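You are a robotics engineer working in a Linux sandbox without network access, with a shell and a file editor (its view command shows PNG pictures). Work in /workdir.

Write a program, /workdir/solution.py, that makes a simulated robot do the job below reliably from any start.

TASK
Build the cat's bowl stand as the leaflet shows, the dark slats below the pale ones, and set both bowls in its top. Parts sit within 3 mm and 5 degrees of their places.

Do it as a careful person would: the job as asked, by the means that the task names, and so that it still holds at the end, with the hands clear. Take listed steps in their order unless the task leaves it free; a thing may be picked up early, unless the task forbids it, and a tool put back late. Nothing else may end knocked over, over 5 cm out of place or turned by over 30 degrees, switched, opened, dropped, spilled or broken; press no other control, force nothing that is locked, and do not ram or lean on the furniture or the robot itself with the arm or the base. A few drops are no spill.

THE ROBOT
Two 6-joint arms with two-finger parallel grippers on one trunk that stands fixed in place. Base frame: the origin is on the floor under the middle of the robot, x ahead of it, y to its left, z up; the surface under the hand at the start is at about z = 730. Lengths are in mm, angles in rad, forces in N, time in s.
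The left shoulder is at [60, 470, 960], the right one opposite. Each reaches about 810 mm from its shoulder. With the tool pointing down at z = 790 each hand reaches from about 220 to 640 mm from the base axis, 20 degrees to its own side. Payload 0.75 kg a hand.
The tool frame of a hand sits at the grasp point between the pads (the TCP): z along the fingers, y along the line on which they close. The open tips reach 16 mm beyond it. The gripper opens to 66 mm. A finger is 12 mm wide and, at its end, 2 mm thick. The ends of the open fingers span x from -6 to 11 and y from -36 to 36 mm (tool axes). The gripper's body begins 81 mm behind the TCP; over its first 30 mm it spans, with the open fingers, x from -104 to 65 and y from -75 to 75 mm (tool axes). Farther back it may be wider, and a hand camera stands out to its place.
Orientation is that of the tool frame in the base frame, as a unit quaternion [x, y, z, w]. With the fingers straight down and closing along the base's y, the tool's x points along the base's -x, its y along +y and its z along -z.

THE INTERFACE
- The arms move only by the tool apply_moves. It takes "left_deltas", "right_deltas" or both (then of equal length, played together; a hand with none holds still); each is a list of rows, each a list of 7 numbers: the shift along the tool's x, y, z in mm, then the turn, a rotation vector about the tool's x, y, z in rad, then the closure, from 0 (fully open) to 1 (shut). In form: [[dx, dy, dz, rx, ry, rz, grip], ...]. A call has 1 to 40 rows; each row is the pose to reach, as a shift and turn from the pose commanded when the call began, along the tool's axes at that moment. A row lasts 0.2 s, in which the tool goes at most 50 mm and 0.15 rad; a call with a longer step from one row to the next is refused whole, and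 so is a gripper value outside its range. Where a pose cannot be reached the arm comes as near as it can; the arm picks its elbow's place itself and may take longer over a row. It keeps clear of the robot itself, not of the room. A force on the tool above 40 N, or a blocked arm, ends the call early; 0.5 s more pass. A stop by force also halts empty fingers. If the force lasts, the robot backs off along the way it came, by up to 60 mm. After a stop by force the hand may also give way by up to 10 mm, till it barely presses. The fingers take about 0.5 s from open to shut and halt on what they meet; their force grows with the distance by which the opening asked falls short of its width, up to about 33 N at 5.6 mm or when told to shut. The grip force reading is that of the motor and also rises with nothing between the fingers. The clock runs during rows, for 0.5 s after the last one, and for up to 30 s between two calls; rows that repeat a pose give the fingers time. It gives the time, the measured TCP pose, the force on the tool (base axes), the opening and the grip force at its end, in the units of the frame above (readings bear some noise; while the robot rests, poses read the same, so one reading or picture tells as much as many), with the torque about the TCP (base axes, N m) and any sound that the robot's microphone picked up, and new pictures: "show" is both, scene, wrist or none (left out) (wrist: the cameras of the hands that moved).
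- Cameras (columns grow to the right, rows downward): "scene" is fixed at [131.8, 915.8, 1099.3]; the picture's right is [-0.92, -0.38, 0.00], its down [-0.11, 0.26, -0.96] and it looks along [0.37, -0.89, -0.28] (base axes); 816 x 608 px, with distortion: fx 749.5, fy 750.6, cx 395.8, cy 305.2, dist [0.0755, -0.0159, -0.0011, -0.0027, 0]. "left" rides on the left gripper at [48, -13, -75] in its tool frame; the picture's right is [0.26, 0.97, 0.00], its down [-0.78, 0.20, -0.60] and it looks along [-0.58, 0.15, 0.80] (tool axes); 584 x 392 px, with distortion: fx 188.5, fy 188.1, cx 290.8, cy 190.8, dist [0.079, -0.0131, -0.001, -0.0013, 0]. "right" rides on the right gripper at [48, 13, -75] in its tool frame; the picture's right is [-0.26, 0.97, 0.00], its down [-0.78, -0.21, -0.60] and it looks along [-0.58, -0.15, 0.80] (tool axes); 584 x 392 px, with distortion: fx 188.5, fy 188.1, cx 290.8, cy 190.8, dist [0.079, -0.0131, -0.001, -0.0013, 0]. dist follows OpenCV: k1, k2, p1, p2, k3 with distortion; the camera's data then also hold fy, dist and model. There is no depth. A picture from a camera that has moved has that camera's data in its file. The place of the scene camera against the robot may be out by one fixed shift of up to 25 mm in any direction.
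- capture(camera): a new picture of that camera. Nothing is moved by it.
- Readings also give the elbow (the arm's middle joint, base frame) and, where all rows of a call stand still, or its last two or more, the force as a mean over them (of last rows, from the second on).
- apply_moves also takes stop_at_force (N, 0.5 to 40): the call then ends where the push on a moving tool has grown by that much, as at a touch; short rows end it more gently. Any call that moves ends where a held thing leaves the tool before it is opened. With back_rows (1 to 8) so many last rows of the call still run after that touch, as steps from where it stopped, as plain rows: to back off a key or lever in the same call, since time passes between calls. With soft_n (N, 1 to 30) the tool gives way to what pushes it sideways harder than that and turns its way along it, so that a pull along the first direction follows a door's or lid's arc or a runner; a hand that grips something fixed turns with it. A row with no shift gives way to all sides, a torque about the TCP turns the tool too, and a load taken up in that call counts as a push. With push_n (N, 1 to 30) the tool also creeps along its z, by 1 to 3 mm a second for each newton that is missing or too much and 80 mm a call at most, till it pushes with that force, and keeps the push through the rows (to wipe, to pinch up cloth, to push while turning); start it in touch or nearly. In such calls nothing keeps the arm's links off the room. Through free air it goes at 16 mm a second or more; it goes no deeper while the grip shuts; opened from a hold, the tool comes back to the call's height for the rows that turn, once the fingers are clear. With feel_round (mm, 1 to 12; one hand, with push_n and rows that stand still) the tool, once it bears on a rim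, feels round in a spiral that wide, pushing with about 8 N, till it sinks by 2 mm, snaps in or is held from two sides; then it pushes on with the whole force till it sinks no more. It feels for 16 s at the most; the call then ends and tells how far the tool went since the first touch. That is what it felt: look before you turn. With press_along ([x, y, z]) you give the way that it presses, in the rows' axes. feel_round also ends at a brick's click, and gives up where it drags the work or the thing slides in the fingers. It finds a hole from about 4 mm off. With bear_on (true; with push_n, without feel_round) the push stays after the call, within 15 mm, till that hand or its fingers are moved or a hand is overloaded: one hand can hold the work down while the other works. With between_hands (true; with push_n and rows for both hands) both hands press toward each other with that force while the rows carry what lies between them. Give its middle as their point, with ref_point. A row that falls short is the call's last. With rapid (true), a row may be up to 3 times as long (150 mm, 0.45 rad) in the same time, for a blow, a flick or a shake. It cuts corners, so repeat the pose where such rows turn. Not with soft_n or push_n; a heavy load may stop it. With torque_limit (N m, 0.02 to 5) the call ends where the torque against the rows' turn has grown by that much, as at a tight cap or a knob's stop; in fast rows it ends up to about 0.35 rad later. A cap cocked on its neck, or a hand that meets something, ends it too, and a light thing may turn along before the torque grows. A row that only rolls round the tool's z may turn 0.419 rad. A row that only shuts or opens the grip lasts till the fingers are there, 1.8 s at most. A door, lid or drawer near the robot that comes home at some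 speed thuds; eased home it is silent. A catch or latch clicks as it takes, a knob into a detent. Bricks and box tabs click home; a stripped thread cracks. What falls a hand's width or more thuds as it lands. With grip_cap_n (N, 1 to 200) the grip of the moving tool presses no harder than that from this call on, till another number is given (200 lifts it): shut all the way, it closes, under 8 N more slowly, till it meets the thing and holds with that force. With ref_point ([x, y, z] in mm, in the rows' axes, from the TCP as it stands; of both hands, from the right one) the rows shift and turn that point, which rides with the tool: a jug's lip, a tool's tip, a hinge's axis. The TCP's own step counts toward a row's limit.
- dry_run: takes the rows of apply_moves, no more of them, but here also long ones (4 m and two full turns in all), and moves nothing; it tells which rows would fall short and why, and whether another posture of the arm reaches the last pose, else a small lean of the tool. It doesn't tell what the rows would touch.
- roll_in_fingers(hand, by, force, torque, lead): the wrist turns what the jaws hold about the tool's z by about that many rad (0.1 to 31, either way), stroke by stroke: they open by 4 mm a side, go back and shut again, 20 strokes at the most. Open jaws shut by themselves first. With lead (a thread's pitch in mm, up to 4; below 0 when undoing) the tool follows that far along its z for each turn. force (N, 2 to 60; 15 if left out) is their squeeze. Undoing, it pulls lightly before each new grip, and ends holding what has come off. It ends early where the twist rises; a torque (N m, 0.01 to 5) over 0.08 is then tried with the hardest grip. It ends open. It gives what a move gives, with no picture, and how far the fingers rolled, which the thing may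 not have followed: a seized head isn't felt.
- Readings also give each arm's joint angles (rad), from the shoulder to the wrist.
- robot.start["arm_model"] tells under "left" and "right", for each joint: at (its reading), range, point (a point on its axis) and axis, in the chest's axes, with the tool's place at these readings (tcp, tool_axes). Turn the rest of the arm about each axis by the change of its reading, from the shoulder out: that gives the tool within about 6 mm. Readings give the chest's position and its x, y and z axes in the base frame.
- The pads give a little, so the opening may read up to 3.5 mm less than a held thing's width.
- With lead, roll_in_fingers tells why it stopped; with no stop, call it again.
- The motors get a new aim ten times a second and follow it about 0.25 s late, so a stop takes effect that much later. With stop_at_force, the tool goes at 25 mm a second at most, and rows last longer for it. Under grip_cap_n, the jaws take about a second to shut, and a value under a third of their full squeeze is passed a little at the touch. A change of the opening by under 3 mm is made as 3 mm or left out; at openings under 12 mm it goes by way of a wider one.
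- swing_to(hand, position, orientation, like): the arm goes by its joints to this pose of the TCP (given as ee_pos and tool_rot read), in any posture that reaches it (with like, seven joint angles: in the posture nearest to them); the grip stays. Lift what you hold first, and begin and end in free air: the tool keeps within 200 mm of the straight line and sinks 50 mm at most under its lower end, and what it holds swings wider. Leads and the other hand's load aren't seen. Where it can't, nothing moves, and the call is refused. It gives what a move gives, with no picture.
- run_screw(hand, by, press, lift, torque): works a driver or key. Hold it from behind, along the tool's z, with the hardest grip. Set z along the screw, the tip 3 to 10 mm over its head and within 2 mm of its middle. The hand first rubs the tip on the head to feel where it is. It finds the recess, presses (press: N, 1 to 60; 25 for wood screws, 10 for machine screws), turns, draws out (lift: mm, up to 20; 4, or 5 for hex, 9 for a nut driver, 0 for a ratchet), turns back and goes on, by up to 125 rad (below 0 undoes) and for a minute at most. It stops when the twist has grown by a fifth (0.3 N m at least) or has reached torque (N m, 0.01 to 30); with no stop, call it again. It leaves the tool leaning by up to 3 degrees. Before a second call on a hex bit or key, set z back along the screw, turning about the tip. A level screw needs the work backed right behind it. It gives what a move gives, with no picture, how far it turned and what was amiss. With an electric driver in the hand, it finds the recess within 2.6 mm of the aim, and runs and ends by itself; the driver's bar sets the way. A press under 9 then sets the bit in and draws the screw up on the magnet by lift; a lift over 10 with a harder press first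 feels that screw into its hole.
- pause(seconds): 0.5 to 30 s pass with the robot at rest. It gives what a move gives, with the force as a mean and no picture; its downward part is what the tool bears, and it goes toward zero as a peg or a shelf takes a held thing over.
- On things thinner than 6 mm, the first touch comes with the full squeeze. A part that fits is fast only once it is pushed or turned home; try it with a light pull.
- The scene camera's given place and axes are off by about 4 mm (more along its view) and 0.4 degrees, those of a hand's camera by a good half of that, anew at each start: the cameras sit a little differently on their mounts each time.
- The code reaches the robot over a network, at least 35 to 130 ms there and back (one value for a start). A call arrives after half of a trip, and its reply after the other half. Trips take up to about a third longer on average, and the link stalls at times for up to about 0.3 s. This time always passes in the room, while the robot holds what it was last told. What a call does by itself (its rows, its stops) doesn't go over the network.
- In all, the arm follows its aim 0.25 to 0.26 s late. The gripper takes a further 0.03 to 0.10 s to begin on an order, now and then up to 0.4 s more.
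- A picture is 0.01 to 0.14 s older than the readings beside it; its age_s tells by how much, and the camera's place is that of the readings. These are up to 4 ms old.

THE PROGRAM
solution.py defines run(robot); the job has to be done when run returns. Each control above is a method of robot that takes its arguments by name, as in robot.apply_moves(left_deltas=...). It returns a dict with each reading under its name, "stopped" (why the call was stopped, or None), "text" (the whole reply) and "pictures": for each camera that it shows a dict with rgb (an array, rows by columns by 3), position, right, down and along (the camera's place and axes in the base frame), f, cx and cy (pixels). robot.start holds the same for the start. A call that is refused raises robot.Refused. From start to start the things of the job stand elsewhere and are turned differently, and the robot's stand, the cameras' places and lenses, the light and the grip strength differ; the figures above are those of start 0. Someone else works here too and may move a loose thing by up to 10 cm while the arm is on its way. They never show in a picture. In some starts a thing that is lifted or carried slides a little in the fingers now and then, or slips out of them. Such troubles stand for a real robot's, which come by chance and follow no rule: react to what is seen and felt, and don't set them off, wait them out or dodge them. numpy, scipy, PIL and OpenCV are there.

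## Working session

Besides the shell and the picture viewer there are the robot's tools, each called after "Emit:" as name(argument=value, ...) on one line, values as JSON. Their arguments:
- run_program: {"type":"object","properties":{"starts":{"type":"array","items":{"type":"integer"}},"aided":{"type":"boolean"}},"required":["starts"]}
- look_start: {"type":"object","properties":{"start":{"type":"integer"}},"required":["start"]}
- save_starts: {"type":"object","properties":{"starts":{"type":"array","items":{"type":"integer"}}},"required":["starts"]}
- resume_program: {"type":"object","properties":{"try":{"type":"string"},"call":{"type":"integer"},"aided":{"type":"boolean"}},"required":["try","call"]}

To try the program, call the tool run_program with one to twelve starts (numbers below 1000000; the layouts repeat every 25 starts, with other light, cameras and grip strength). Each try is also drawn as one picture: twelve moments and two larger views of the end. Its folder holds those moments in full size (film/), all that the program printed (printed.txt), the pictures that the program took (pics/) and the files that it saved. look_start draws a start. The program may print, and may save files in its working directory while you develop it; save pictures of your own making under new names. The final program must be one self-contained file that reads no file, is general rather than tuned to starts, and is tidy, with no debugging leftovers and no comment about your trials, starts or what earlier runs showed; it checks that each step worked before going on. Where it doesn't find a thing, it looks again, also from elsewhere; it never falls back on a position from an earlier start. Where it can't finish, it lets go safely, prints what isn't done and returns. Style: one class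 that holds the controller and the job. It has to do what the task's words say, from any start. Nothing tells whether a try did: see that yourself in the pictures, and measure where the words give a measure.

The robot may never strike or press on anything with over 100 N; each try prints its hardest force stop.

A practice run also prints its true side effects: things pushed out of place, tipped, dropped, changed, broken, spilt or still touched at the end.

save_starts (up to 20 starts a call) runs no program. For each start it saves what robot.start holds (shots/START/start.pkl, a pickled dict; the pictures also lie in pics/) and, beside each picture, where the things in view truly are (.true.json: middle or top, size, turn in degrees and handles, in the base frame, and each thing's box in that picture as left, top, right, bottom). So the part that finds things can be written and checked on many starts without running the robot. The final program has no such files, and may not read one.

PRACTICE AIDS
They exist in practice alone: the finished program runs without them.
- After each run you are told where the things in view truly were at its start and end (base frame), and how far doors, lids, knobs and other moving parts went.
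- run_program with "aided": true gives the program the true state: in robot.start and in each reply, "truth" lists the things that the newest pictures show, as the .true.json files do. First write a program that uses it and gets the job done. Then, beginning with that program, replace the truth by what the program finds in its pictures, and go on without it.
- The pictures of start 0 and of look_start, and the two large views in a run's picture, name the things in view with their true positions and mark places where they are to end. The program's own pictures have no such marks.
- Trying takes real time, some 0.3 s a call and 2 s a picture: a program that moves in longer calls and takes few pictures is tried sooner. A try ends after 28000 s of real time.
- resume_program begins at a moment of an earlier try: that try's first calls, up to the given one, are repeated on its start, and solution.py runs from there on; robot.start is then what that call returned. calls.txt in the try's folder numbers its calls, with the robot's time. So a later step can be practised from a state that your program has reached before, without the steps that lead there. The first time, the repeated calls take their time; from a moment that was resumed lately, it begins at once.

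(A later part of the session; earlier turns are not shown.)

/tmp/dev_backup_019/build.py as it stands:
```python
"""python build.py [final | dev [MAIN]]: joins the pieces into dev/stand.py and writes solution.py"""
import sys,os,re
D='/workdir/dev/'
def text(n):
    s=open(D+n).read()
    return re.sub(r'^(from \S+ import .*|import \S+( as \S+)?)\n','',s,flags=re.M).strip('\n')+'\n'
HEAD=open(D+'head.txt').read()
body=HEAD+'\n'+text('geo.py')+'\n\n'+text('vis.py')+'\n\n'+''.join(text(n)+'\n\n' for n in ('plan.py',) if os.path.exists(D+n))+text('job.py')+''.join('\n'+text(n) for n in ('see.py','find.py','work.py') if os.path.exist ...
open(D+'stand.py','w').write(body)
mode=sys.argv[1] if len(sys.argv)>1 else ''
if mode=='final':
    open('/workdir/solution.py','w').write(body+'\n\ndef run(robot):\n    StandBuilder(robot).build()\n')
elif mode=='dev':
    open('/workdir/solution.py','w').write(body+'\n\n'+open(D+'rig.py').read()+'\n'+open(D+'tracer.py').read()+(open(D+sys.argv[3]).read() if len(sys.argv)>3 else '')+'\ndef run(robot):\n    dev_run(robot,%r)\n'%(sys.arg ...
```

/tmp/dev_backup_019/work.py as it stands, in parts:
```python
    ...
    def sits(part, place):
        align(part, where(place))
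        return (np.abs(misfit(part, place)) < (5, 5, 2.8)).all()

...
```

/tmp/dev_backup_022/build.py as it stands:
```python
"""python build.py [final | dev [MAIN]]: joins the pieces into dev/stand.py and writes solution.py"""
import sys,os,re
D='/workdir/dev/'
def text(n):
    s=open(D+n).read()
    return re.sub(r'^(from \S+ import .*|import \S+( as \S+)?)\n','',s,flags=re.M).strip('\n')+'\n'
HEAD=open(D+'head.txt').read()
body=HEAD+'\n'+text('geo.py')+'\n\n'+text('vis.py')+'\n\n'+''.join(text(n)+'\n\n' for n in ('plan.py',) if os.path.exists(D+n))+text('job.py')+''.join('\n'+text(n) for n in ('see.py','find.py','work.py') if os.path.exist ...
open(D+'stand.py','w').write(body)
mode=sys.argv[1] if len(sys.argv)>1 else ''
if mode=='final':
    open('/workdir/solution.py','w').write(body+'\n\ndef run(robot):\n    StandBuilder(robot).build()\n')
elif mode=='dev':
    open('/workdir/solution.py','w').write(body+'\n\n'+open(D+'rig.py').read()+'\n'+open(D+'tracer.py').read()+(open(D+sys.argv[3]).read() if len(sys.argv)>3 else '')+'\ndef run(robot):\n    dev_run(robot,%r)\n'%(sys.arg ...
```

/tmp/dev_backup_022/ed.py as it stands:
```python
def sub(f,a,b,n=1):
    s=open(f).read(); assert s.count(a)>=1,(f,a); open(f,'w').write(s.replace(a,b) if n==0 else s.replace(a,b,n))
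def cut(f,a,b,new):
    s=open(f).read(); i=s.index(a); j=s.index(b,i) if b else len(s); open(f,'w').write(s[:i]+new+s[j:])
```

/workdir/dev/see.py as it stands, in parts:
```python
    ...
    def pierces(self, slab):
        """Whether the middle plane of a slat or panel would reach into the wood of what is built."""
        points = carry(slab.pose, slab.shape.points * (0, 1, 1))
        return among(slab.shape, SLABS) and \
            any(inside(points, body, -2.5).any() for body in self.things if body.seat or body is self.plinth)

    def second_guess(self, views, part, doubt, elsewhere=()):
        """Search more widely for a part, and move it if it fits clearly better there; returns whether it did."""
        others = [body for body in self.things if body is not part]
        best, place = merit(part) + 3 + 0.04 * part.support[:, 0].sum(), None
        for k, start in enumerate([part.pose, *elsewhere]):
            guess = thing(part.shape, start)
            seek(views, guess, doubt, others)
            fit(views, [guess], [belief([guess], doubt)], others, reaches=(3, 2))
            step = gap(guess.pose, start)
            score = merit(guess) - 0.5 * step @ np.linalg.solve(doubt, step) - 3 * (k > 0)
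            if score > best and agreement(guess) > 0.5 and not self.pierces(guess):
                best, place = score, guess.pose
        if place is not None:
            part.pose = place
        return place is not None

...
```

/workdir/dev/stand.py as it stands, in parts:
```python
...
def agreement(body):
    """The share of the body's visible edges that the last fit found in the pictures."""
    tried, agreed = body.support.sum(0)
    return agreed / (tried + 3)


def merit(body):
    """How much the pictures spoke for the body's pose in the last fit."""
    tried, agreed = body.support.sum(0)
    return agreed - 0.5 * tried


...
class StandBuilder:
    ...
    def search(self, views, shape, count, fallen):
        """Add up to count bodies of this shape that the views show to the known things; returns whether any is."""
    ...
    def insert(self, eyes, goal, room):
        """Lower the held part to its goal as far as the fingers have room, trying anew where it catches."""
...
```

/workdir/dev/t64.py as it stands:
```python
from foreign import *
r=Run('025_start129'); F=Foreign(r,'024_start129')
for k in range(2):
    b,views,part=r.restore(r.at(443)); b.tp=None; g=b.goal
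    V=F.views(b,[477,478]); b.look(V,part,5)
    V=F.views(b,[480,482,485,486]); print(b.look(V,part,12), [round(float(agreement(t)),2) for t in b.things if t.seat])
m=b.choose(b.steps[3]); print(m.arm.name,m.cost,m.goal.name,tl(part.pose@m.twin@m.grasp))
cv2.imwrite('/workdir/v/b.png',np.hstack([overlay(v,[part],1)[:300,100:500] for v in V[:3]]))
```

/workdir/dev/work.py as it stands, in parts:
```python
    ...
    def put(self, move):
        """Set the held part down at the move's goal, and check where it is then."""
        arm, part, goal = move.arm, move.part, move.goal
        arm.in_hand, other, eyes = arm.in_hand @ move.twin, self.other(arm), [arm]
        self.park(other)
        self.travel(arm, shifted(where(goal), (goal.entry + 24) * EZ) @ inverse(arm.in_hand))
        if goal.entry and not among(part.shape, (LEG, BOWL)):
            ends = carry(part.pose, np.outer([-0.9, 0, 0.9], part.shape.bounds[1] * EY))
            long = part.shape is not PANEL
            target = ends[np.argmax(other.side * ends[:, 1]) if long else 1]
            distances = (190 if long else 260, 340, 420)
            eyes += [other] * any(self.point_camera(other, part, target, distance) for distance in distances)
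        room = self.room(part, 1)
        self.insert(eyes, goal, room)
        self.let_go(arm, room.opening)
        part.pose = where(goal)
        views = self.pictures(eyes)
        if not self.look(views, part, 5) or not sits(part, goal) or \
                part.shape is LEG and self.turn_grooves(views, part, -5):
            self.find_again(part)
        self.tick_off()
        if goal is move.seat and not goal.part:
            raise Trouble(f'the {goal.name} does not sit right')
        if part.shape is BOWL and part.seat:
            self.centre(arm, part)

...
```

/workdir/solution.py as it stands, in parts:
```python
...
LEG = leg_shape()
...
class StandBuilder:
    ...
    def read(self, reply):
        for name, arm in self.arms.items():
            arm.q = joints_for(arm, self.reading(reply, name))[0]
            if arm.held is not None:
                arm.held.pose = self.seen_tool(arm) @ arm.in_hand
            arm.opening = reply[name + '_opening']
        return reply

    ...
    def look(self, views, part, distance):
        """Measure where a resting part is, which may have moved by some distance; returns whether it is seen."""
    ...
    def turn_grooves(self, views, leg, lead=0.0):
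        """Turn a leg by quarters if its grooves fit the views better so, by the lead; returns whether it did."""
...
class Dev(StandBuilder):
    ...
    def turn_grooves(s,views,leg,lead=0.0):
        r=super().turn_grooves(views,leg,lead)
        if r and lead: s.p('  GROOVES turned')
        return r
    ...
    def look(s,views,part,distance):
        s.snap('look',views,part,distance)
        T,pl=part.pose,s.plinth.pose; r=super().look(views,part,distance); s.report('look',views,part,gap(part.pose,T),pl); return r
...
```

```bash
cd /workdir/dev; export OMP_NUM_THREADS=1 OPENBLAS_NUM_THREADS=1; cat t57.py; echo ---; cat t58.py; echo ---; cat t59.py; echo ---; grep -n "def merit" -A8 vis.py; grep -n "def agreement" -A8 vis.py; grep -n "second_guess" -A12 tracer.py
```

```text
from foreign import *
r=Run('021_start106'); F=Foreign(r,'020_start106')
b,views,part=r.restore(r.at(245)); b.tp=None
V=F.views(b,[266,267,268]); print(g6(gap(part.pose,where(b.goal))))
b.look(V,part,5); print(misfit(part,b.goal).round(1)); ims=[overlay(v,[part],1) for v in V[:2]]
V=F.views(b,[271,273,276,279,280]); b.look(V,part,12); print(np.abs(misfit(part,b.goal)).max(0).round(1))
cv2.imwrite('/workdir/v/a.png',np.vstack([np.hstack(ims),np.hstack([overlay(v,[part],1) for v in V[:2]]),np.hstack([overlay(v,[part],1) for v in V[2:4]])]))
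---
from foreign import *
r=Run('021_start106'); F=Foreign(r,'020_start106'); rng=np.random.default_rng(int(sys.argv[1]))
for k in range(12):
    b,views,part=r.restore(r.at(245)); b.tp=None
    for a in b.arms.values(): a.errors=a.errors+rng.multivariate_normal(np.zeros(15),a.doubt)
    part.pose=where(b.goal)@part.shape.twins[rng.integers(4)]
    V=F.views(b,[266,267,268]); b.look(V,part,5)
    V=F.views(b,[271,273,276,279,280]); b.look(V,part,12)
---
from foreign import *
r=Run('021_start106'); F=Foreign(r,'020_start106')
b,views,part=r.restore(r.at(245)); b.tp=None
b.forget(b.plinth); b.forget(part); b.rounds=1
ns=[331,333,335,337,339,341,343,346,348,350,352,355,357,359,362,364,366,368,370,372,374]
V=F.views(b,ns); b.refit(V); b.set_ground(BOARD)
for s,o in b.plinth_candidates(V): print(round(s,2),o.pose[:3,3].round(),np.degrees(turn_of(o.pose)).round(1))
b.search_all(V); b.tick_off()
step=next(s for s in b.steps if not all(x.part for x in s))
m=b.choose(step); print(m.arm.name,m.cost,m.goal.name)
---
669:def merit(body):
670-    """How much the pictures spoke for the body's pose in the last fit."""
671-    tried, agreed = body.support.sum(0)
672-    return agreed - 0.5 * tried
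673-
674-
675-# ---------------------------------------------------------------- the gripper
676-# Sections of a finger: z, then its span in x and (outward from the pad) in y.
677-
663:def agreement(body):
664-    """The share of the body's visible edges that the last fit found in the pictures."""
665-    tried, agreed = body.support.sum(0)
666-    return agreed / (tried + 3)
667-
668-
669-def merit(body):
670-    """How much the pictures spoke for the body's pose in the last fit."""
671-    tried, agreed = body.support.sum(0)
63:    def second_guess(s,views,part,doubt,elsewhere=()):
64:        m,T=merit(part),part.pose; r=super().second_guess(views,part,doubt,elsewhere)
65-        if r: s.p('  GUESS merit was %.1f'%m,g6(gap(part.pose,T)))
66-        return r
67-    def turn_grooves(s,views,leg,lead=0.0):
68-        r=super().turn_grooves(views,leg,lead)
69-        if r and lead: s.p('  GROOVES turned')
70-        return r
71-    snapf=None
72-    def snap(s,kind,views,part,arg=None):
73-        if s.snapf is None: s.snapf=open(s.out+'/snaps.pkl','wb')
74-        ix=lambda b: next((k for k,o in enumerate(s.things) if o is b),None)
75-        pickle.dump(dict(kind=kind,n=s.robot.n,arg=arg,part=ix(part),views=[(v.n,v.arm.name if v.arm else 'scene',v.arms) for v in views],
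76-            things=[(b.shape.name,b.pose,b.seat.name if b.seat else None) for b in s.things],site=s.site,scene_pose=s.scene_pose,balance=dict(s.balance),
```

```bash
cd /workdir/dev; export OMP_NUM_THREADS=1 OPENBLAS_NUM_THREADS=1; cat > /tmp/e4.py <<'EOF'
import sys; sys.path.insert(0,'/workdir/dev')
from ed import *
sub('see.py','''            score = merit(guess) - 0.5 * step @ np.linalg.solve(doubt, step) - 3 * (k > 0)
            if score > best and agreement(guess) > 0.5 and not self.pierces(guess):''','''            score = merit(guess) - 0.5 * step @ np.linalg.solve(doubt, step) - 3 * (k > 0) - 50 * self.pierces(guess)
            if score > best and agreement(guess) > 0.5:''')
EOF
python /tmp/e4.py; python build.py; (timeout 500 python t64.py > /tmp/t64.txt 2>&1 &); timeout 550 python t58.py 1 | cut -c1-150; cat /tmp/t64.txt
```

```text
#268   look rls 0.84 n=[78 80 35] [0.1 -0.0 -0.3|-0.1 0.3 -0.1] goal [-0.2 -0.1 -0.3|179.9 1.0 -0.3]
#280   look llrrs 0.96 n=[ 99  35 131   0  36] [0.2 0.2 -0.2|0.0 -0.4 0.1] goal [-0.0 0.2 -0.5|179.9 1.2 0.4]
#268   look rls 0.83 n=[77 78 34] [0.2 -0.0 -0.3|-0.1 0.2 -0.1] goal [-0.2 -0.0 -0.3|-0.1 0.2 -0.2]
#280   look llrrs 0.96 n=[ 96  34 131   0  35] [0.4 0.4 -0.3|0.1 -0.3 0.1] goal [0.1 0.5 -0.6|-0.0 -0.1 -0.0]
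#268   look rls 0.84 n=[79 81 35] [0.1 -0.0 -0.3|-0.1 0.3 -0.1] goal [-0.2 -0.2 -0.3|1.1 -179.7 -0.1]
#280   GUESS merit was 105.5 [0.3 1.3 -0.1|0.4 -0.7 0.5]
#280   look llrrs 0.95 n=[123  49 121   0  38] [0.4 1.2 -0.3|0.3 -0.4 0.5] goal [0.1 1.1 -0.6|-1.9 179.9 0.6]
#268   look rls 0.83 n=[77 77 34] [0.1 -0.0 -0.3|-0.1 0.2 -0.2] goal [-0.2 -0.1 -0.3|179.9 1.0 -0.2]
#280   GUESS merit was 135.5 [-0.0 -0.9 0.0|-179.8 -1.5 -0.7]
#280   look llrrs 0.94 n=[95 36 92  0 26] [0.6 -0.3 -0.6|-179.7 -1.4 0.7] goal [0.3 -0.2 -0.9|0.2 0.4 0.2]
#268   look rls 0.84 n=[78 80 35] [0.1 -0.0 -0.3|-0.1 0.2 -0.2] goal [-0.2 -0.1 -0.3|1.0 -179.8 -0.1]
#280   look llrrs 0.96 n=[ 88  30 128   0  34] [0.0 -0.1 0.0|-0.1 -0.4 0.0] goal [-0.3 -0.0 -0.2|-1.1 179.8 -0.0]
#268   look rls 0.83 n=[77 79 34] [0.2 -0.0 -0.3|-0.1 0.3 -0.1] goal [-0.2 -0.1 -0.3|0.3 -0.1 179.8]
#280   look llrrs 0.96 n=[ 98  34 131   0  35] [0.4 0.4 -0.3|0.1 -0.4 0.1] goal [0.1 0.4 -0.6|-0.4 -0.2 179.9]
#268   look rls 0.83 n=[78 77 34] [0.1 -0.0 -0.3|-0.1 0.2 -0.2] goal [-0.2 -0.3 -0.3|0.1 -0.1 179.8]
#280   look llrrs 0.95 n=[ 86  30 110   0  31] [-0.1 -0.1 -0.0|-0.1 -0.4 0.1] goal [-0.3 -0.2 -0.3|-0.6 0.0 179.9]
#268   look rls 0.83 n=[78 78 34] [0.1 -0.0 -0.3|-0.1 0.2 -0.2] goal [-0.2 -0.1 -0.3|-0.1 0.2 -0.2]
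#280   look llrrs 0.95 n=[ 92  32 131   0  35] [0.2 0.2 -0.2|0.0 -0.4 0.1] goal [-0.1 0.2 -0.5|-0.1 -0.2 -0.1]
#268   look rls 0.84 n=[79 81 35] [0.2 -0.0 -0.3|-0.1 0.2 -0.2] goal [-0.2 -0.2 -0.3|-0.1 0.2 -0.2]
#280   look llrrs 0.96 n=[ 98  34 131   0  35] [0.1 -0.1 -0.1|-0.0 -0.4 0.0] goal [-0.2 -0.1 -0.3|-0.2 -0.2 -0.1]
#268   look rls 0.84 n=[78 82 35] [0.1 -0.0 -0.3|-0.1 0.2 -0.1] goal [-0.2 -0.1 -0.3|-0.1 0.2 -0.2]
#280   look llrrs 0.96 n=[ 98  34 131   0  35] [0.3 0.3 -0.3|0.0 -0.3 0.1] goal [0.0 0.4 -0.5|-0.1 -0.1 -0.1]
#268   look rls 0.84 n=[78 80 35] [0.2 -0.0 -0.3|-0.1 0.1 -0.2] goal [-0.2 -0.1 -0.2|-0.1 0.1 -0.2]
#280   look llrrs 0.94 n=[85 30 91  0 24] [-0.4 -0.4 0.2|-0.1 0.1 -0.1] goal [-0.8 -0.4 -0.0|-0.2 0.2 -0.3]
#268   look rls 0.84 n=[80 82 36] [0.1 -0.0 -0.2|-0.1 0.2 -0.1] goal [-0.2 -0.2 -0.2|1.1 -179.8 -0.1]
#280   GUESS merit was 106.5 [0.6 0.8 -0.4|-0.7 179.8 -0.4]
#280   look llrrs 0.95 n=[ 85  32 103   0  28] [-0.2 -0.1 0.1|-0.8 179.6 -0.3] goal [-0.5 -0.2 -0.1|-0.3 -0.3 -0.2]
#478   GUESS merit was -2.6 [0.9 3.3 0.8|-6.0 -2.1 -0.9]
#478   look ls 0.59 n=[57  5] [0.7 3.5 0.5|-4.8 -2.0 0.9] goal [1.0 3.8 0.4|-4.9 -2.0 0.6] ?leg[635 213] 0.35/82 ?leg[515 213] 0.40/111 ?pale slat[515  73] 0.22/51
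#486   GUESS merit was -74.6 [-2.7 -9.3 45.1|3.2 -26.1 1.9]
#486   look llrs 0.71 n=[136  70  57  21] [-1.6 -8.7 45.2|4.3 -25.4 0.9] goal [0.2 -4.6 45.4|-0.6 -27.4 0.2]
True [0.87, 0.89, 0.46, 0.52, 0.77, 0.69, 0.84, 0.57, 0.9]
#478   GUESS merit was -2.6 [0.9 3.3 0.8|-6.0 -2.1 -0.9]
#478   look ls 0.59 n=[57  5] [0.7 3.5 0.5|-4.8 -2.0 0.9] goal [1.0 3.8 0.4|-4.9 -2.0 0.6] ?leg[635 213] 0.35/82 ?leg[515 213] 0.40/111 ?pale slat[515  73] 0.22/51
#486   GUESS merit was -74.6 [-2.7 -9.3 45.1|3.2 -26.1 1.9]
#486   look llrs 0.71 n=[136  70  57  21] [-1.6 -8.7 45.2|4.3 -25.4 0.9] goal [0.2 -4.6 45.4|-0.6 -27.4 0.2]
True [0.87, 0.89, 0.46, 0.52, 0.77, 0.69, 0.84, 0.57, 0.9]
left 0.5920340477430691 left end panel h0/l27
```

```bash
cd /workdir/runs; sed -n 1,400p 025_start131/trace.txt | grep -n -B8 -A3 "look.*goal" | sed -n 1,50p | cut -c1-170
```

```text
7-#62   watch r 0.87 n=[167] [-0.2 0.1 -0.2|-0.2 1.3 0.2]
8-#62 PUT far right leg [615. -90. 797.] h0/l46
9-#65   watch rs 0.82 n=[167  39] [0.1 -0.0 -0.1|0.0 0.0 -0.0] goal [-0.1 -0.7 36.8|-0.2 0.4 0.1]
10-#66   low [0.0 -1.3 -2.1|0.0 0.1 0.1] F1 h 19.9..19.9
11-#67   watch r 0.80 n=[167] [-0.2 -0.1 0.1|0.1 -0.2 0.1] goal [0.2 -1.2 20.1|0.0 -0.1 0.0]
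12-#68   down [-0.1 -0.3 1.8|-0.0 -0.2 -0.1] F2 h 8.8..8.9
13-#70   watch rs 0.80 n=[153  34] [0.1 -0.0 -0.2|0.1 -0.1 -0.1] goal [-0.4 -0.4 8.9|-0.1 -0.3 -0.1]
14-#71   down [0.7 0.1 2.5|0.1 -0.1 -0.1] F2 h 0.5..0.5
15:#77   look rs 0.85 n=[168  50] [-0.0 0.1 0.2|0.1 -0.3 0.4] goal [-0.1 0.1 0.2|0.1 -0.3 0.4]
16-#77 PICK leg [445. 122. 789.] left [0. 0. 7.] h-163/l14 cost 0.3 open 41 for far left leg
17-#81   look ls 0.82 n=[126  41] [0.1 0.1 0.3|0.1 -0.1 0.1]
18-#83   low [0.4 -0.3 -0.5|0.5 0.3 -0.3] F2 
--
21-#87   watch l 0.78 n=[127] [-0.5 0.1 0.2|1.1 -0.4 -0.4]
22-#87 PUT far left leg [617. 190. 797.] h0/l14
23-#91   watch ls 0.77 n=[127  50] [-0.1 0.0 0.4|-0.1 0.3 0.1] goal [1.8 1.1 42.2|0.1 0.3 0.1]
24-#92   low [0.3 0.4 1.7|-0.2 -0.5 0.0] F2 h 23.5..23.8
25-#93   watch l 0.75 n=[124] [0.1 -0.1 -0.3|-0.0 -0.2 0.1] goal [0.3 0.0 24.4|-0.1 -0.6 -0.2]
26-#94   down [0.3 0.0 -1.4|0.0 0.1 -0.1] F1 h 5.6..5.6
27-#96   watch ls 0.77 n=[121  48] [-0.1 0.1 -0.0|-0.1 -0.2 -0.1] goal [0.5 0.3 5.7|0.2 -0.1 0.0]
28-#97   down [0.6 0.1 2.7|0.1 0.1 0.0] F7 h 0.7..0.8
29:#103   look ls 0.79 n=[100  70] [0.5 -0.2 0.1|0.2 -0.2 -0.1] goal [0.4 -0.1 0.1|0.2 -0.2 -0.1]
30-#103 PICK leg [ 435. -104.  789.] right [0. 0. 7.] h134/l14 cost 0.2 open 41 for near right leg
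31-#107   look rs 0.84 n=[97 44] [-0.2 0.3 0.0|0.1 -0.0 -0.3]
32-#109   low [-0.1 0.2 -0.8|-0.1 0.3 0.1] F2 
--
37-#117   watch rs 0.80 n=[89 27] [0.2 0.0 -0.2|0.0 -0.2 -0.4] goal [-0.4 -0.0 39.5|-0.1 -0.4 0.7]
38-#118   low [-0.1 -1.1 -2.5|-0.4 0.2 -0.3] F1 h 19.4..19.6
39-#119   watch r 0.81 n=[90] [-0.0 -0.1 0.1|-0.1 0.0 0.2] goal [-0.1 -1.0 19.3|-0.3 0.2 -0.5]
40-#120   down [1.1 0.3 5.8|0.1 -0.3 -0.1] F8 h 12.6..12.9
41-#122   watch rs 0.83 n=[79 27] [0.1 -0.0 -0.1|-0.2 0.9 -0.1] goal [1.2 0.1 12.9|0.4 0.6 0.2]
42-#123   sweep [-3.2 -1.0 -2.0|-0.0 0.0 -0.3] [1.5 0.1 3.4|0.4 -0.4 0.1] F-2
43-#125   watch rs 0.85 n=[82 25] [-0.1 0.0 -0.1|-0.5 -1.1 0.3] goal [-0.8 -1.2 8.9|1.1 -0.6 -0.0]
44-#126   down [-0.4 -0.4 2.5|0.0 -0.0 0.2] F5 h 0.5..0.6
45:#132   look rs 0.88 n=[87 38] [-0.5 -0.3 0.1|0.1 -0.2 0.3] goal [-0.3 -0.3 0.1|0.1 -0.2 0.3]
46-#132 PICK leg [346. 166. 789.] left [0. 0. 7.] h19/l0 cost 0.1 open 41 for near left leg
47-#136   look ls 0.85 n=[101  48] [-0.0 -0.0 -0.2|-0.4 0.0 -0.1]
48-#138   low [-0.5 -0.8 -0.2|-0.0 -0.2 -0.1] F1 
--
51-#142   watch l 0.75 n=[103] [-0.5 0.1 -0.3|0.1 0.3 0.1]
52-#142 PUT near left leg [497. 191. 797.] h89/l0
53-#145   watch ls 0.80 n=[99 43] [0.1 0.1 2.7|-0.2 0.1 -0.1] goal [0.4 0.9 36.1|-0.1 0.2 0.4]
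54-#146   low [-1.4 0.2 -1.0|0.1 0.1 0.2] F1 h 20.9..21.0
55-#147   watch l 0.76 n=[99] [-0.0 -0.0 0.1|0.1 0.1 -0.0] goal [-1.8 0.1 21.0|-0.0 0.0 0.1]
56-#148   down [-0.5 0.1 -1.0|-0.1 -0.0 0.1] F2 h 5.9..6.0
57-#150   watch ls 0.78 n=[96 38] [0.0 -0.0 -0.0|0.0 -0.0 0.0] goal [-0.2 0.2 5.9|-0.0 -0.0 0.1]
58-#151   down [0.0 0.5 2.4|-0.1 -0.1 0.0] F6 h 0.3..0.4
59:#157   look ls 0.80 n=[91 47] [-0.1 0.1 0.2|0.2 -0.0 0.3] goal [0.0 0.2 0.2|0.2 -0.0 0.3]
60-#157   GROOVES turned
61-#165   GUESS merit was 103.3 [-0.0 -0.0 0.1|-0.6 -0.9 90.1]
```

```bash
cd /workdir/runs; cat > /tmp/st.py <<'EOF'
import glob,re,collections,numpy as np
D=collections.defaultdict(list)
for f in sorted(glob.glob('02[2-5]_start*/trace.txt')):
    cur=None
    for l in open(f):
        m=re.search(r'PUT (.*?) \[',l)
        if m: cur=m.group(1); continue
        m=re.search(r'look (\w+) ([\d.]+) n=\[(.*?)\].*goal \[(.*?)\]',l)
        if m and cur:
            D[re.sub(r'^(far|near) ','',cur)].append((float(m.group(2)),m.group(1),m.group(3),m.group(4),f[:12])); cur=None
for k,v in D.items():
    a=np.array([x[0] for x in v]); print(k,len(v),np.percentile(a,[0,5,25,50]).round(2),collections.Counter(x[1] for x in v))
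    if 'panel' in k or 'slat' in k:
        for x in sorted(v)[:4]: print('    ',x)
EOF
python /tmp/st.py
```

```text
right leg 46 [0.74 0.75 0.83 0.86] Counter({'rs': 36, 'ls': 10})
left leg 46 [0.66 0.71 0.77 0.79] Counter({'ls': 46})
rack 93 [0.69 0.75 0.81 0.84] Counter({'rs': 65, 'ls': 28})
dark slat 46 [0.75 0.79 0.84 0.85] Counter({'lrs': 23, 'rls': 23})
     (0.75, 'lrs', '63 25 42', '-0.6 0.1 1.1|0.2 1.0 -0.2', '025_start127')
     (0.79, 'lrs', '44 26 37', '0.7 0.1 0.2|0.1 -0.3 0.2', '025_start131')
     (0.79, 'lrs', '58 21 35', '-0.3 -0.3 -0.4|-0.3 -0.0 -0.2', '023_start113')
     (0.8, 'lrs', '49 26 28', '-0.0 0.2 0.7|0.1 -0.1 -0.1', '025_start133')
pale slat 46 [0.64 0.7  0.78 0.86] Counter({'lrs': 23, 'rls': 23})
     (0.64, 'rls', '52 83 37', '-0.6 -0.2 -0.3|-0.1 -0.8 0.0', '025_start127')
     (0.69, 'rls', '47 66 49', '-0.4 -0.7 -0.5|0.0 -0.7 -0.0', '022_start110')
     (0.7, 'rls', '67 43 36', '0.1 -0.5 -0.6|0.1 -0.4 -0.1', '023_start121')
     (0.71, 'lrs', '70 67 18', '0.2 0.5 -0.2|-0.0 -0.5 -0.1', '025_start135')
right end panel 23 [0.67 0.71 0.74 0.75] Counter({'rls': 16, 'lrs': 4, 'rs': 3})
     (0.67, 'lrs', '67 26 35', '-0.1 -0.4 0.1|-0.4 -0.2 -0.1', '022_start114')
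     (0.71, 'rls', '63 29 24', '-0.3 0.4 0.4|0.1 0.1 -0.2', '025_start127')
     (0.71, 'rs', '75 35', '0.7 0.2 0.1|-0.1 -0.2 -0.2', '023_start121')
     (0.72, 'lrs', '67 29 19', '0.1 0.0 0.4|-0.0 0.1 -0.1', '023_start122')
left end panel 23 [0.71 0.73 0.74 0.77] Counter({'ls': 14, 'lrs': 9})
     (0.71, 'lrs', '66 22 37', '-0.1 0.5 0.3|-0.0 0.6 -0.0', '025_start127')
     (0.73, 'lrs', '67 23 37', '0.7 -0.1 0.7|-0.2 0.3 0.4', '025_start136')
     (0.73, 'ls', '64  5', '0.4 0.7 -0.0|-0.1 0.7 0.1', '022_start115')
     (0.73, 'ls', '68 37', '0.0 -0.3 0.5|-0.1 0.0 0.4', '023_start119')
top 23 [0.83 0.85 0.87 0.89] Counter({'lrs': 23})
right bowl 23 [0.82 0.86 0.9  0.92] Counter({'rs': 23})
left bowl 23 [0.85 0.87 0.9  0.92] Counter({'ls': 23})
```

```bash
cd /workdir/dev; export OMP_NUM_THREADS=1 OPENBLAS_NUM_THREADS=1; cat > /tmp/e5.py <<'EOF'
import sys; sys.path.insert(0,'/workdir/dev')
from ed import *
sub('work.py','''        if not self.look(views, part, 5) or not sits(part, goal) or \\
                part.shape is LEG and self.turn_grooves(views, part, -5):''','''        self.look(views, part, 5)
        if agreement(part) < 0.65 or not sits(part, goal) or part.shape is LEG and self.turn_grooves(views, part, -5):''')
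EOF
python /tmp/e5.py; python build.py final; cd ..; wc -l solution.py; awk 'length>120{print FILENAME": "FNR}' solution.py; python -c "import ast;ast.parse(open('solution.py').read())"; python -m pyflakes solution.py 2>&1 | head; grep -n -i "open(\|pickle\|truth\|imwrite\|trial\|start [0-9]\|run 0\|debug" solution.py; cp solution.py /tmp/final_v3.py; sed -n 1,60p solution.py
```

```text
2181 solution.py
python3.13: No module named pyflakes
"""Builds the cat's bowl stand with two arms."""
from contextlib import suppress
from itertools import product
from types import SimpleNamespace as Record

import cv2
import numpy as np
from scipy.linalg import block_diag
from scipy.ndimage import label, maximum_filter, uniform_filter
from scipy.spatial import cKDTree
from scipy.spatial.transform import Rotation

# ---------------------------------------------------------------- rigid motions

EX, EY, EZ = np.eye(3)
rad = np.radians


def unit(v):
    v = np.asarray(v, float)
    return v / np.maximum(np.linalg.norm(v, axis=-1, keepdims=True), 1e-12)


def turn(vector):
    """Rotation matrices of rotation vectors."""
    vector = np.asarray(vector, float)
    return Rotation.from_rotvec(vector.reshape(-1, 3)).as_matrix().reshape(vector.shape + (3,))


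def turn_of(matrix):
    """Rotation vectors of rotation matrices (or of poses)."""
    matrix = np.asarray(matrix)[..., :3, :3]
    return Rotation.from_matrix(matrix.reshape(-1, 3, 3)).as_rotvec().reshape(matrix.shape[:-1])


def pose(place=(0, 0, 0), axes=np.eye(3)):
    """4 x 4 poses from places and rotation matrices."""
    place, axes = np.asarray(place, float), np.asarray(axes, float)
    out = np.zeros(np.broadcast_shapes(place.shape[:-1], axes.shape[:-2]) + (4, 4))
    out[..., :3, :3], out[..., :3, 3], out[..., 3, 3] = axes, place, 1.0
    return out


def spin(axis, angle):
    """Poses that only turn about an axis through the origin."""
    return pose(axes=turn(np.multiply.outer(angle, axis)))


def inverse(T):
    back = np.swapaxes(T[..., :3, :3], -1, -2)
    return pose(-(back @ T[..., :3, 3:])[..., 0], back)


def carry(T, points):
    """Points (n, 3) of a frame, in the frame that the pose T is given in."""
    return points @ np.swapaxes(T[..., :3, :3], -1, -2) + T[..., None, :3, 3]


def nudge(T, step):
    """T shifted by step[:3] and turned about its own origin by step[3:], both in outer axes."""
```

Emit:
run_program(starts=[137,138,139,140,141,142,143,144])

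```text
start 137: the program ran to its end; ended at 884 s after 545 calls; force stops 0; side effects: none; picture: runs/026_start137/film.png
truly, at the start (base frame, mm): grooved leg middle [395.0, 217.0, 789.0], turned 95.0 degrees; grooved leg middle [436.0, -96.0, 789.0], turned 59.0 degrees; grooved leg middle [473.0, -8.0, 777.0], turned 0.0 degrees; grooved leg middle [445.0, 223.0, 789.0], turned -103.0 degrees; dark side slat middle [515.0, -138.0, 758.0], turned 0.0 degrees; dark side slat middle [515.0, -206.0, 758.0], turned 0.0 degrees; pale side slat middle [358.0, -25.0, 758.0], turned 86.0 degrees; pale side slat middle [515.0, -240.0, 758.0], turned 0.0 degrees; end panel middle [435.0, 480.0, 774.0], turned 0.0 degrees; end panel middle [575.0, 480.0, 774.0], turned 0.0 degrees; stand top middle [520.0, 360.0, 768.0], turned 0.0 degrees; cat bowl middle [409.0, -346.0, 763.0], turned -22.0 degrees; cat bowl middle [590.0, -323.0, 763.0], turned -90.0 degrees; stand plinth middle [560.0, 62.0, 753.0], turned -90.0 degrees; bowl stand job board middle [595.0, 62.0, 745.0], turned -90.0 degrees; bowl stand leaflet middle [766.0, 62.0, 875.0], turned -90.0 degrees
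truly, at the end (base frame, mm): grooved leg middle [620.0, 201.0, 797.0], turned 180.0 degrees; grooved leg middle [498.0, -78.0, 797.0], turned 0.0 degrees; grooved leg middle [618.0, -79.0, 797.0], turned 180.0 degrees; grooved leg middle [500.0, 202.0, 797.0], turned -91.0 degrees; dark side slat middle [499.0, 62.0, 781.0], turned 90.0 degrees; pale side slat middle [499.0, 62.0, 812.0], turned 90.0 degrees; end panel middle [560.0, 202.0, 797.0], turned 0.0 degrees; stand top middle [559.0, 62.0, 837.0], turned -90.0 degrees; cat bowl middle [560.0, 128.0, 828.0], turned -38.0 degrees; cat bowl middle [559.0, -3.0, 828.0], turned -106.0 degrees
The stand is built and both bowls are in it.

start 138: the program ran to its end; ended at 1105 s after 647 calls; force stops 0; side effects: none; picture: runs/026_start138/film.png
truly, at the start (base frame, mm): grooved leg middle [347.0, 174.0, 789.0], turned 16.0 degrees; grooved leg middle [345.0, -83.0, 789.0], turned -58.0 degrees; grooved leg middle [348.0, 101.0, 789.0], turned 0.0 degrees; grooved leg middle [396.0, -244.0, 789.0], turned 42.0 degrees; dark side slat middle [515.0, -138.0, 758.0], turned 0.0 degrees; dark side slat middle [515.0, -206.0, 758.0], turned 0.0 degrees; pale side slat middle [515.0, -172.0, 758.0], turned 0.0 degrees; pale side slat middle [597.0, -240.0, 758.0], turned 179.0 degrees; end panel middle [435.0, 480.0, 774.0], turned 0.0 degrees; end panel middle [575.0, 480.0, 774.0], turned 0.0 degrees; stand top middle [520.0, 360.0, 768.0], turned 0.0 degrees; cat bowl middle [437.0, -405.0, 760.0], turned 173.0 degrees; cat bowl middle [590.0, -323.0, 763.0], turned -90.0 degrees; stand plinth middle [560.0, 62.0, 753.0], turned -90.0 degrees; bowl stand job board middle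 [595.0, 62.0, 745.0], turned -90.0 degrees
truly, at the end (base frame, mm): grooved leg middle [620.0, 203.0, 797.0], turned -180.0 degrees; grooved leg middle [501.0, -78.0, 797.0], turned 0.0 degrees; grooved leg middle [500.0, 202.0, 797.0], turned -90.0 degrees; grooved leg middle [621.0, -77.0, 797.0], turned 90.0 degrees; dark side slat middle [500.0, 62.0, 781.0], turned 90.0 degrees; pale side slat middle [500.0, 62.0, 812.0], turned -90.0 degrees; end panel middle [560.0, 202.0, 797.0], turned 0.0 degrees; stand top middle [561.0, 62.0, 837.0], turned -90.0 degrees; cat bowl middle [561.0, -3.0, 828.0], turned -65.0 degrees; cat bowl middle [561.0, 127.0, 828.0], turned -120.0 degrees
Trying anew, as the far dark slat is out of reach with this grasp
Trying anew, as the dark slat is not where it was
The stand is built and both bowls are in it.

start 139: the program ran to its end; ended at 814 s after 497 calls; force stops 0; side effects: none; picture: runs/026_start139/film.png
truly, at the start (base frame, mm): grooved leg middle [246.0, 81.0, 789.0], turned -145.0 degrees; grooved leg middle [246.0, -51.0, 789.0], turned 68.0 degrees; grooved leg middle [284.0, 334.0, 789.0], turned -7.0 degrees; grooved leg middle [361.0, 117.0, 775.0], turned 180.0 degrees; dark side slat middle [415.0, -38.0, 758.0], turned 0.0 degrees; dark side slat middle [415.0, -106.0, 758.0], turned 0.0 degrees; pale side slat middle [415.0, -72.0, 758.0], turned 0.0 degrees; pale side slat middle [415.0, -140.0, 758.0], turned 0.0 degrees; end panel middle [335.0, 580.0, 774.0], turned 0.0 degrees; end panel middle [475.0, 580.0, 774.0], turned 0.0 degrees; stand top middle [420.0, 460.0, 768.0], turned 0.0 degrees; cat bowl middle [338.0, -304.0, 760.0], turned -146.0 degrees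; cat bowl middle [490.0, -223.0, 763.0], turned -90.0 degrees; stand plinth middle [460.0, 162.0, 753.0], turned -90.0 degrees; bowl stand job board middle [495.0, 162.0, 745.0], turned -90.0 degrees; bowl stand leaflet middle [666.0, 162.0, 875.0], turned -90.0 degrees
truly, at the end (base frame, mm): grooved leg middle [401.0, 22.0, 797.0], turned 0.0 degrees; grooved leg middle [519.0, 302.0, 797.0], turned -179.0 degrees; grooved leg middle [399.0, 301.0, 797.0], turned -90.0 degrees; grooved leg middle [521.0, 22.0, 797.0], turned 90.0 degrees; dark side slat middle [400.0, 161.0, 781.0], turned 90.0 degrees; pale side slat middle [400.0, 162.0, 812.0], turned 90.0 degrees; end panel middle [461.0, 22.0, 797.0], turned 0.0 degrees; stand top middle [460.0, 162.0, 837.0], turned -90.0 degrees; cat bowl middle [460.0, 95.0, 828.0], turned -23.0 degrees; cat bowl middle [461.0, 228.0, 828.0], turned 150.0 degrees; stand plinth middle [460.0, 162.0, 753.0], turned -90.0 degrees; scrap tray middle [512.0, -350.0, 741.0], turned -90.0 degrees
The stand is built and both bowls are in it.

start 140: the program ran to its end; ended at 896 s after 550 calls; force stops 0; side effects: none; picture: runs/026_start140/film.png
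truly, at the start (base frame, mm): grooved leg middle [346.0, 57.0, 789.0], turned 14.0 degrees; grooved leg middle [354.0, -14.0, 789.0], turned -17.0 degrees; grooved leg middle [435.0, 234.0, 789.0], turned 71.0 degrees; grooved leg middle [349.0, -212.0, 789.0], turned 39.0 degrees; dark side slat middle [515.0, -138.0, 758.0], turned 0.0 degrees; dark side slat middle [515.0, -206.0, 758.0], turned 0.0 degrees; pale side slat middle [515.0, -172.0, 758.0], turned 0.0 degrees; pale side slat middle [515.0, -240.0, 758.0], turned 0.0 degrees; end panel middle [435.0, 480.0, 774.0], turned 0.0 degrees; end panel middle [575.0, 480.0, 774.0], turned 0.0 degrees; stand top middle [520.0, 360.0, 768.0], turned 0.0 degrees; cat bowl middle [401.0, -396.0, 762.0], turned -96.0 degrees; cat bowl middle [590.0, -323.0, 763.0], turned -90.0 degrees; stand plinth middle [560.0, 62.0, 753.0], turned -90.0 degrees; bowl stand job board middle [595.0, 62.0, 745.0], turned -90.0 degrees
truly, at the end (base frame, mm): grooved leg middle [619.0, 203.0, 797.0], turned -179.0 degrees; grooved leg middle [501.0, -78.0, 797.0], turned 1.0 degrees; grooved leg middle [499.0, 202.0, 797.0], turned -90.0 degrees; grooved leg middle [621.0, -77.0, 797.0], turned 90.0 degrees; dark side slat middle [500.0, 62.0, 781.0], turned 90.0 degrees; pale side slat middle [500.0, 62.0, 812.0], turned 90.0 degrees; end panel middle [561.0, -77.0, 797.0], turned -180.0 degrees; stand top middle [560.0, 62.0, 837.0], turned -89.0 degrees; cat bowl middle [561.0, -2.0, 828.0], turned 84.0 degrees; cat bowl middle [559.0, 128.0, 828.0], turned -133.0 degrees
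The stand is built and both bowls are in it.

start 141: the program ran to its end; ended at 1113 s after 626 calls; force stops 0; side effects: none; picture: runs/026_start141/film.png
truly, at the start (base frame, mm): grooved leg middle [366.0, -14.0, 789.0], turned 13.0 degrees; grooved leg middle [350.0, 164.0, 789.0], turned -135.0 degrees; grooved leg middle [385.0, 234.0, 789.0], turned 49.0 degrees; grooved leg middle [402.0, -94.0, 789.0], turned 111.0 degrees; dark side slat middle [515.0, -138.0, 758.0], turned 0.0 degrees; dark side slat middle [515.0, -206.0, 758.0], turned 0.0 degrees; pale side slat middle [515.0, -172.0, 758.0], turned 0.0 degrees; pale side slat middle [515.0, -240.0, 758.0], turned 0.0 degrees; end panel middle [435.0, 480.0, 774.0], turned 0.0 degrees; end panel middle [575.0, 480.0, 774.0], turned 0.0 degrees; stand top middle [520.0, 360.0, 768.0], turned 0.0 degrees; cat bowl middle [422.0, -371.0, 763.0], turned 144.0 degrees; cat bowl middle [590.0, -323.0, 763.0], turned -90.0 degrees; stand plinth middle [560.0, 62.0, 753.0], turned -90.0 degrees; bowl stand job board middle [595.0, 62.0, 745.0], turned -90.0 degrees; scrap tray middle [612.0, -450.0, 741.0], turned -90.0 degrees
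truly, at the end (base frame, mm): grooved leg middle [499.0, -78.0, 797.0], turned -1.0 degrees; grooved leg middle [502.0, 202.0, 797.0], turned -91.0 degrees; grooved leg middle [622.0, 201.0, 797.0], turned 179.0 degrees; grooved leg middle [619.0, -79.0, 797.0], turned 89.0 degrees; dark side slat middle [500.0, 62.0, 781.0], turned 89.0 degrees; pale side slat middle [500.0, 62.0, 812.0], turned 89.0 degrees; end panel middle [562.0, 202.0, 797.0], turned -1.0 degrees; stand top middle [560.0, 62.0, 837.0], turned 89.0 degrees; cat bowl middle [560.0, -4.0, 828.0], turned 51.0 degrees; cat bowl middle [561.0, 126.0, 828.0], turned -90.0 degrees
Trying anew, as the right hand was stopped: stopped in row 5 (right hand): the held thing left the tool; the commanded pose is now the measured one
The stand is built and both bowls are in it.

start 142: the program ran to its end; ended at 1128 s after 635 calls; force stops 0; side effects: none; picture: runs/026_start142/film.png
truly, at the start (base frame, mm): grooved leg middle [348.0, 176.0, 789.0], turned 41.0 degrees; grooved leg middle [472.0, 37.0, 777.0], turned -81.0 degrees; grooved leg middle [351.0, 83.0, 789.0], turned 41.0 degrees; grooved leg middle [465.0, -114.0, 756.0], turned 83.0 degrees; dark side slat middle [515.0, -139.0, 758.0], turned 0.0 degrees; dark side slat middle [515.0, -206.0, 758.0], turned 0.0 degrees; pale side slat middle [515.0, -172.0, 758.0], turned 0.0 degrees; pale side slat middle [515.0, -240.0, 758.0], turned 0.0 degrees; end panel middle [435.0, 480.0, 774.0], turned 0.0 degrees; end panel middle [575.0, 480.0, 774.0], turned 0.0 degrees; stand top middle [520.0, 360.0, 768.0], turned 0.0 degrees; cat bowl middle [430.0, -403.0, 760.0], turned -77.0 degrees; cat bowl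 middle [590.0, -323.0, 763.0], turned -90.0 degrees; stand plinth middle [560.0, 62.0, 753.0], turned -90.0 degrees
truly, at the end (base frame, mm): grooved leg middle [500.0, 202.0, 797.0], turned -90.0 degrees; grooved leg middle [621.0, -78.0, 797.0], turned -179.0 degrees; grooved leg middle [501.0, -78.0, 797.0], turned 0.0 degrees; grooved leg middle [620.0, 202.0, 797.0], turned -90.0 degrees; dark side slat middle [501.0, 63.0, 781.0], turned 90.0 degrees; pale side slat middle [501.0, 61.0, 812.0], turned 90.0 degrees; end panel middle [561.0, 202.0, 797.0], turned 0.0 degrees; stand top middle [561.0, 62.0, 837.0], turned 90.0 degrees; cat bowl middle [563.0, -4.0, 828.0], turned 15.0 degrees; cat bowl middle [560.0, 131.0, 828.0], turned -87.0 degrees
The stand is built and both bowls are in it.

start 143: the program ran to its end; ended at 818 s after 506 calls; force stops 0; side effects: none; picture: runs/026_start143/film.png
truly, at the start (base frame, mm): grooved leg middle [364.0, 1.0, 789.0], turned -115.0 degrees; grooved leg middle [363.0, 158.0, 789.0], turned -149.0 degrees; grooved leg middle [352.0, 65.0, 789.0], turned 30.0 degrees; grooved leg middle [453.0, 19.0, 789.0], turned -89.0 degrees; dark side slat middle [515.0, -138.0, 758.0], turned 0.0 degrees; dark side slat middle [515.0, -206.0, 758.0], turned 0.0 degrees; pale side slat middle [536.0, -239.0, 758.0], turned 0.0 degrees; pale side slat middle [357.0, -270.0, 758.0], turned 87.0 degrees; end panel middle [435.0, 480.0, 774.0], turned 0.0 degrees; end panel middle [575.0, 480.0, 774.0], turned 0.0 degrees; stand top middle [520.0, 360.0, 768.0], turned 0.0 degrees; cat bowl middle [440.0, -323.0, 763.0], turned -90.0 degrees; cat bowl middle [590.0, -323.0, 763.0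], turned -90.0 degrees; stand plinth middle [560.0, 62.0, 753.0], turned -90.0 degrees; bowl stand job board middle [595.0, 62.0, 745.0], turned -90.0 degrees
truly, at the end (base frame, mm): grooved leg middle [623.0, -77.0, 797.0], turned 91.0 degrees; grooved leg middle [500.0, 202.0, 797.0], turned -89.0 degrees; grooved leg middle [620.0, 203.0, 797.0], turned -179.0 degrees; grooved leg middle [503.0, -78.0, 797.0], turned 1.0 degrees; dark side slat middle [501.0, 62.0, 781.0], turned 91.0 degrees; pale side slat middle [501.0, 63.0, 812.0], turned 91.0 degrees; end panel middle [563.0, -78.0, 797.0], turned -179.0 degrees; stand top middle [561.0, 63.0, 837.0], turned -89.0 degrees; cat bowl middle [561.0, 128.0, 828.0], turned -121.0 degrees; cat bowl middle [563.0, -2.0, 828.0], turned -105.0 degrees
The stand is built and both bowls are in it.

start 144: the program ran to its end; ended at 915 s after 562 calls; force stops 0; side effects: none; picture: runs/026_start144/film.png
truly, at the start (base frame, mm): grooved leg middle [357.0, 132.0, 789.0], turned -61.0 degrees; grooved leg middle [418.0, 236.0, 789.0], turned 49.0 degrees; grooved leg middle [352.0, 71.0, 789.0], turned 13.0 degrees; grooved leg middle [342.0, -132.0, 756.0], turned 161.0 degrees; dark side slat middle [515.0, -139.0, 758.0], turned 0.0 degrees; dark side slat middle [515.0, -206.0, 758.0], turned 0.0 degrees; pale side slat middle [515.0, -172.0, 758.0], turned 0.0 degrees; pale side slat middle [515.0, -240.0, 758.0], turned 0.0 degrees; end panel middle [435.0, 480.0, 774.0], turned 0.0 degrees; end panel middle [575.0, 480.0, 774.0], turned 0.0 degrees; stand top middle [520.0, 360.0, 768.0], turned 0.0 degrees; cat bowl middle [440.0, -323.0, 763.0], turned -90.0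 degrees; cat bowl middle [590.0, -323.0, 763.0], turned -90.0 degrees; stand plinth middle [560.0, 62.0, 753.0], turned -90.0 degrees; bowl stand job board middle [595.0, 62.0, 745.0], turned -90.0 degrees
truly, at the end (base frame, mm): grooved leg middle [499.0, 202.0, 797.0], turned -90.0 degrees; grooved leg middle [619.0, 203.0, 797.0], turned -180.0 degrees; grooved leg middle [501.0, -78.0, 797.0], turned 1.0 degrees; grooved leg middle [621.0, -77.0, 797.0], turned -179.0 degrees; dark side slat middle [500.0, 61.0, 781.0], turned 90.0 degrees; pale side slat middle [500.0, 63.0, 812.0], turned 91.0 degrees; end panel middle [558.0, 203.0, 797.0], turned 0.0 degrees; stand top middle [559.0, 62.0, 837.0], turned 90.0 degrees; cat bowl middle [559.0, 129.0, 828.0], turned 136.0 degrees; cat bowl middle [560.0, -4.0, 828.0], turned -117.0 degrees
The stand is built and both bowls are in it.
```

```bash
cd /workdir; ls runs/026_start142 runs/026_start142/film; ls runs/026_start142/pics | tail -12; tail -40 runs/026_start142/calls.txt | cut -c1-160; grep -n "NUDGE" dev/*.py dev/head.txt | grep -v stand.py
```

```text
runs/026_start142:
calls.txt
film
film.png
pics
printed.txt
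solution.py

runs/026_start142/film:
00_0s.png
01_249s.png
02_513s.png
03_667s.png
04_768s.png
05_859s.png
06_959s.png
07_1006s.png
08_1039s.png
09_1073s.png
10_1090s.png
11_1128s.png
646_left.json
646_left.png
647_scene.json
647_scene.png
649_left.json
649_left.png
650_scene.json
650_scene.png
657_left.json
657_left.png
658_scene.json
658_scene.png
596 1072.4 s apply_moves
597 1072.5 s capture
598 1072.7 s capture
599 1074.9 s apply_moves
600 1075.0 s capture
601 1077.0 s apply_moves
602 1077.1 s capture
603 1077.2 s capture
604 1079.5 s apply_moves
605 1080.3 s apply_moves
606 1081.4 s apply_moves
607 1083.2 s apply_moves
608 1084.3 s apply_moves
609 1084.4 s capture
610 1084.5 s capture
611 1085.2 s capture
612 1085.3 s capture
613 1089.8 s apply_moves
614 1089.9 s capture
615 1090.0 s capture
616 1091.5 s apply_moves
617 1093.9 s apply_moves
618 1095.6 s apply_moves
619 1097.2 s apply_moves
620 1099.3 s apply_moves
621 1103.5 s apply_moves
622 1103.7 s capture
623 1103.8 s capture
624 1109.0 s apply_moves
625 1109.1 s capture
626 1109.3 s capture
627 1110.9 s apply_moves
628 1113.3 s apply_moves
629 1115.0 s apply_moves
630 1116.6 s apply_moves
631 1117.8 s apply_moves
632 1122.7 s apply_moves
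633 1122.8 s capture
634 1123.0 s capture
635 1127.7 s apply_moves
dev/drop.py:2:NUDGE=0.9
dev/job.py:12:NUDGE = 1.8  # from how far off the middle of its hole a bowl is nudged back
dev/work.py:379:        while np.linalg.norm(off) > NUDGE + 0.1 * pushes:
```

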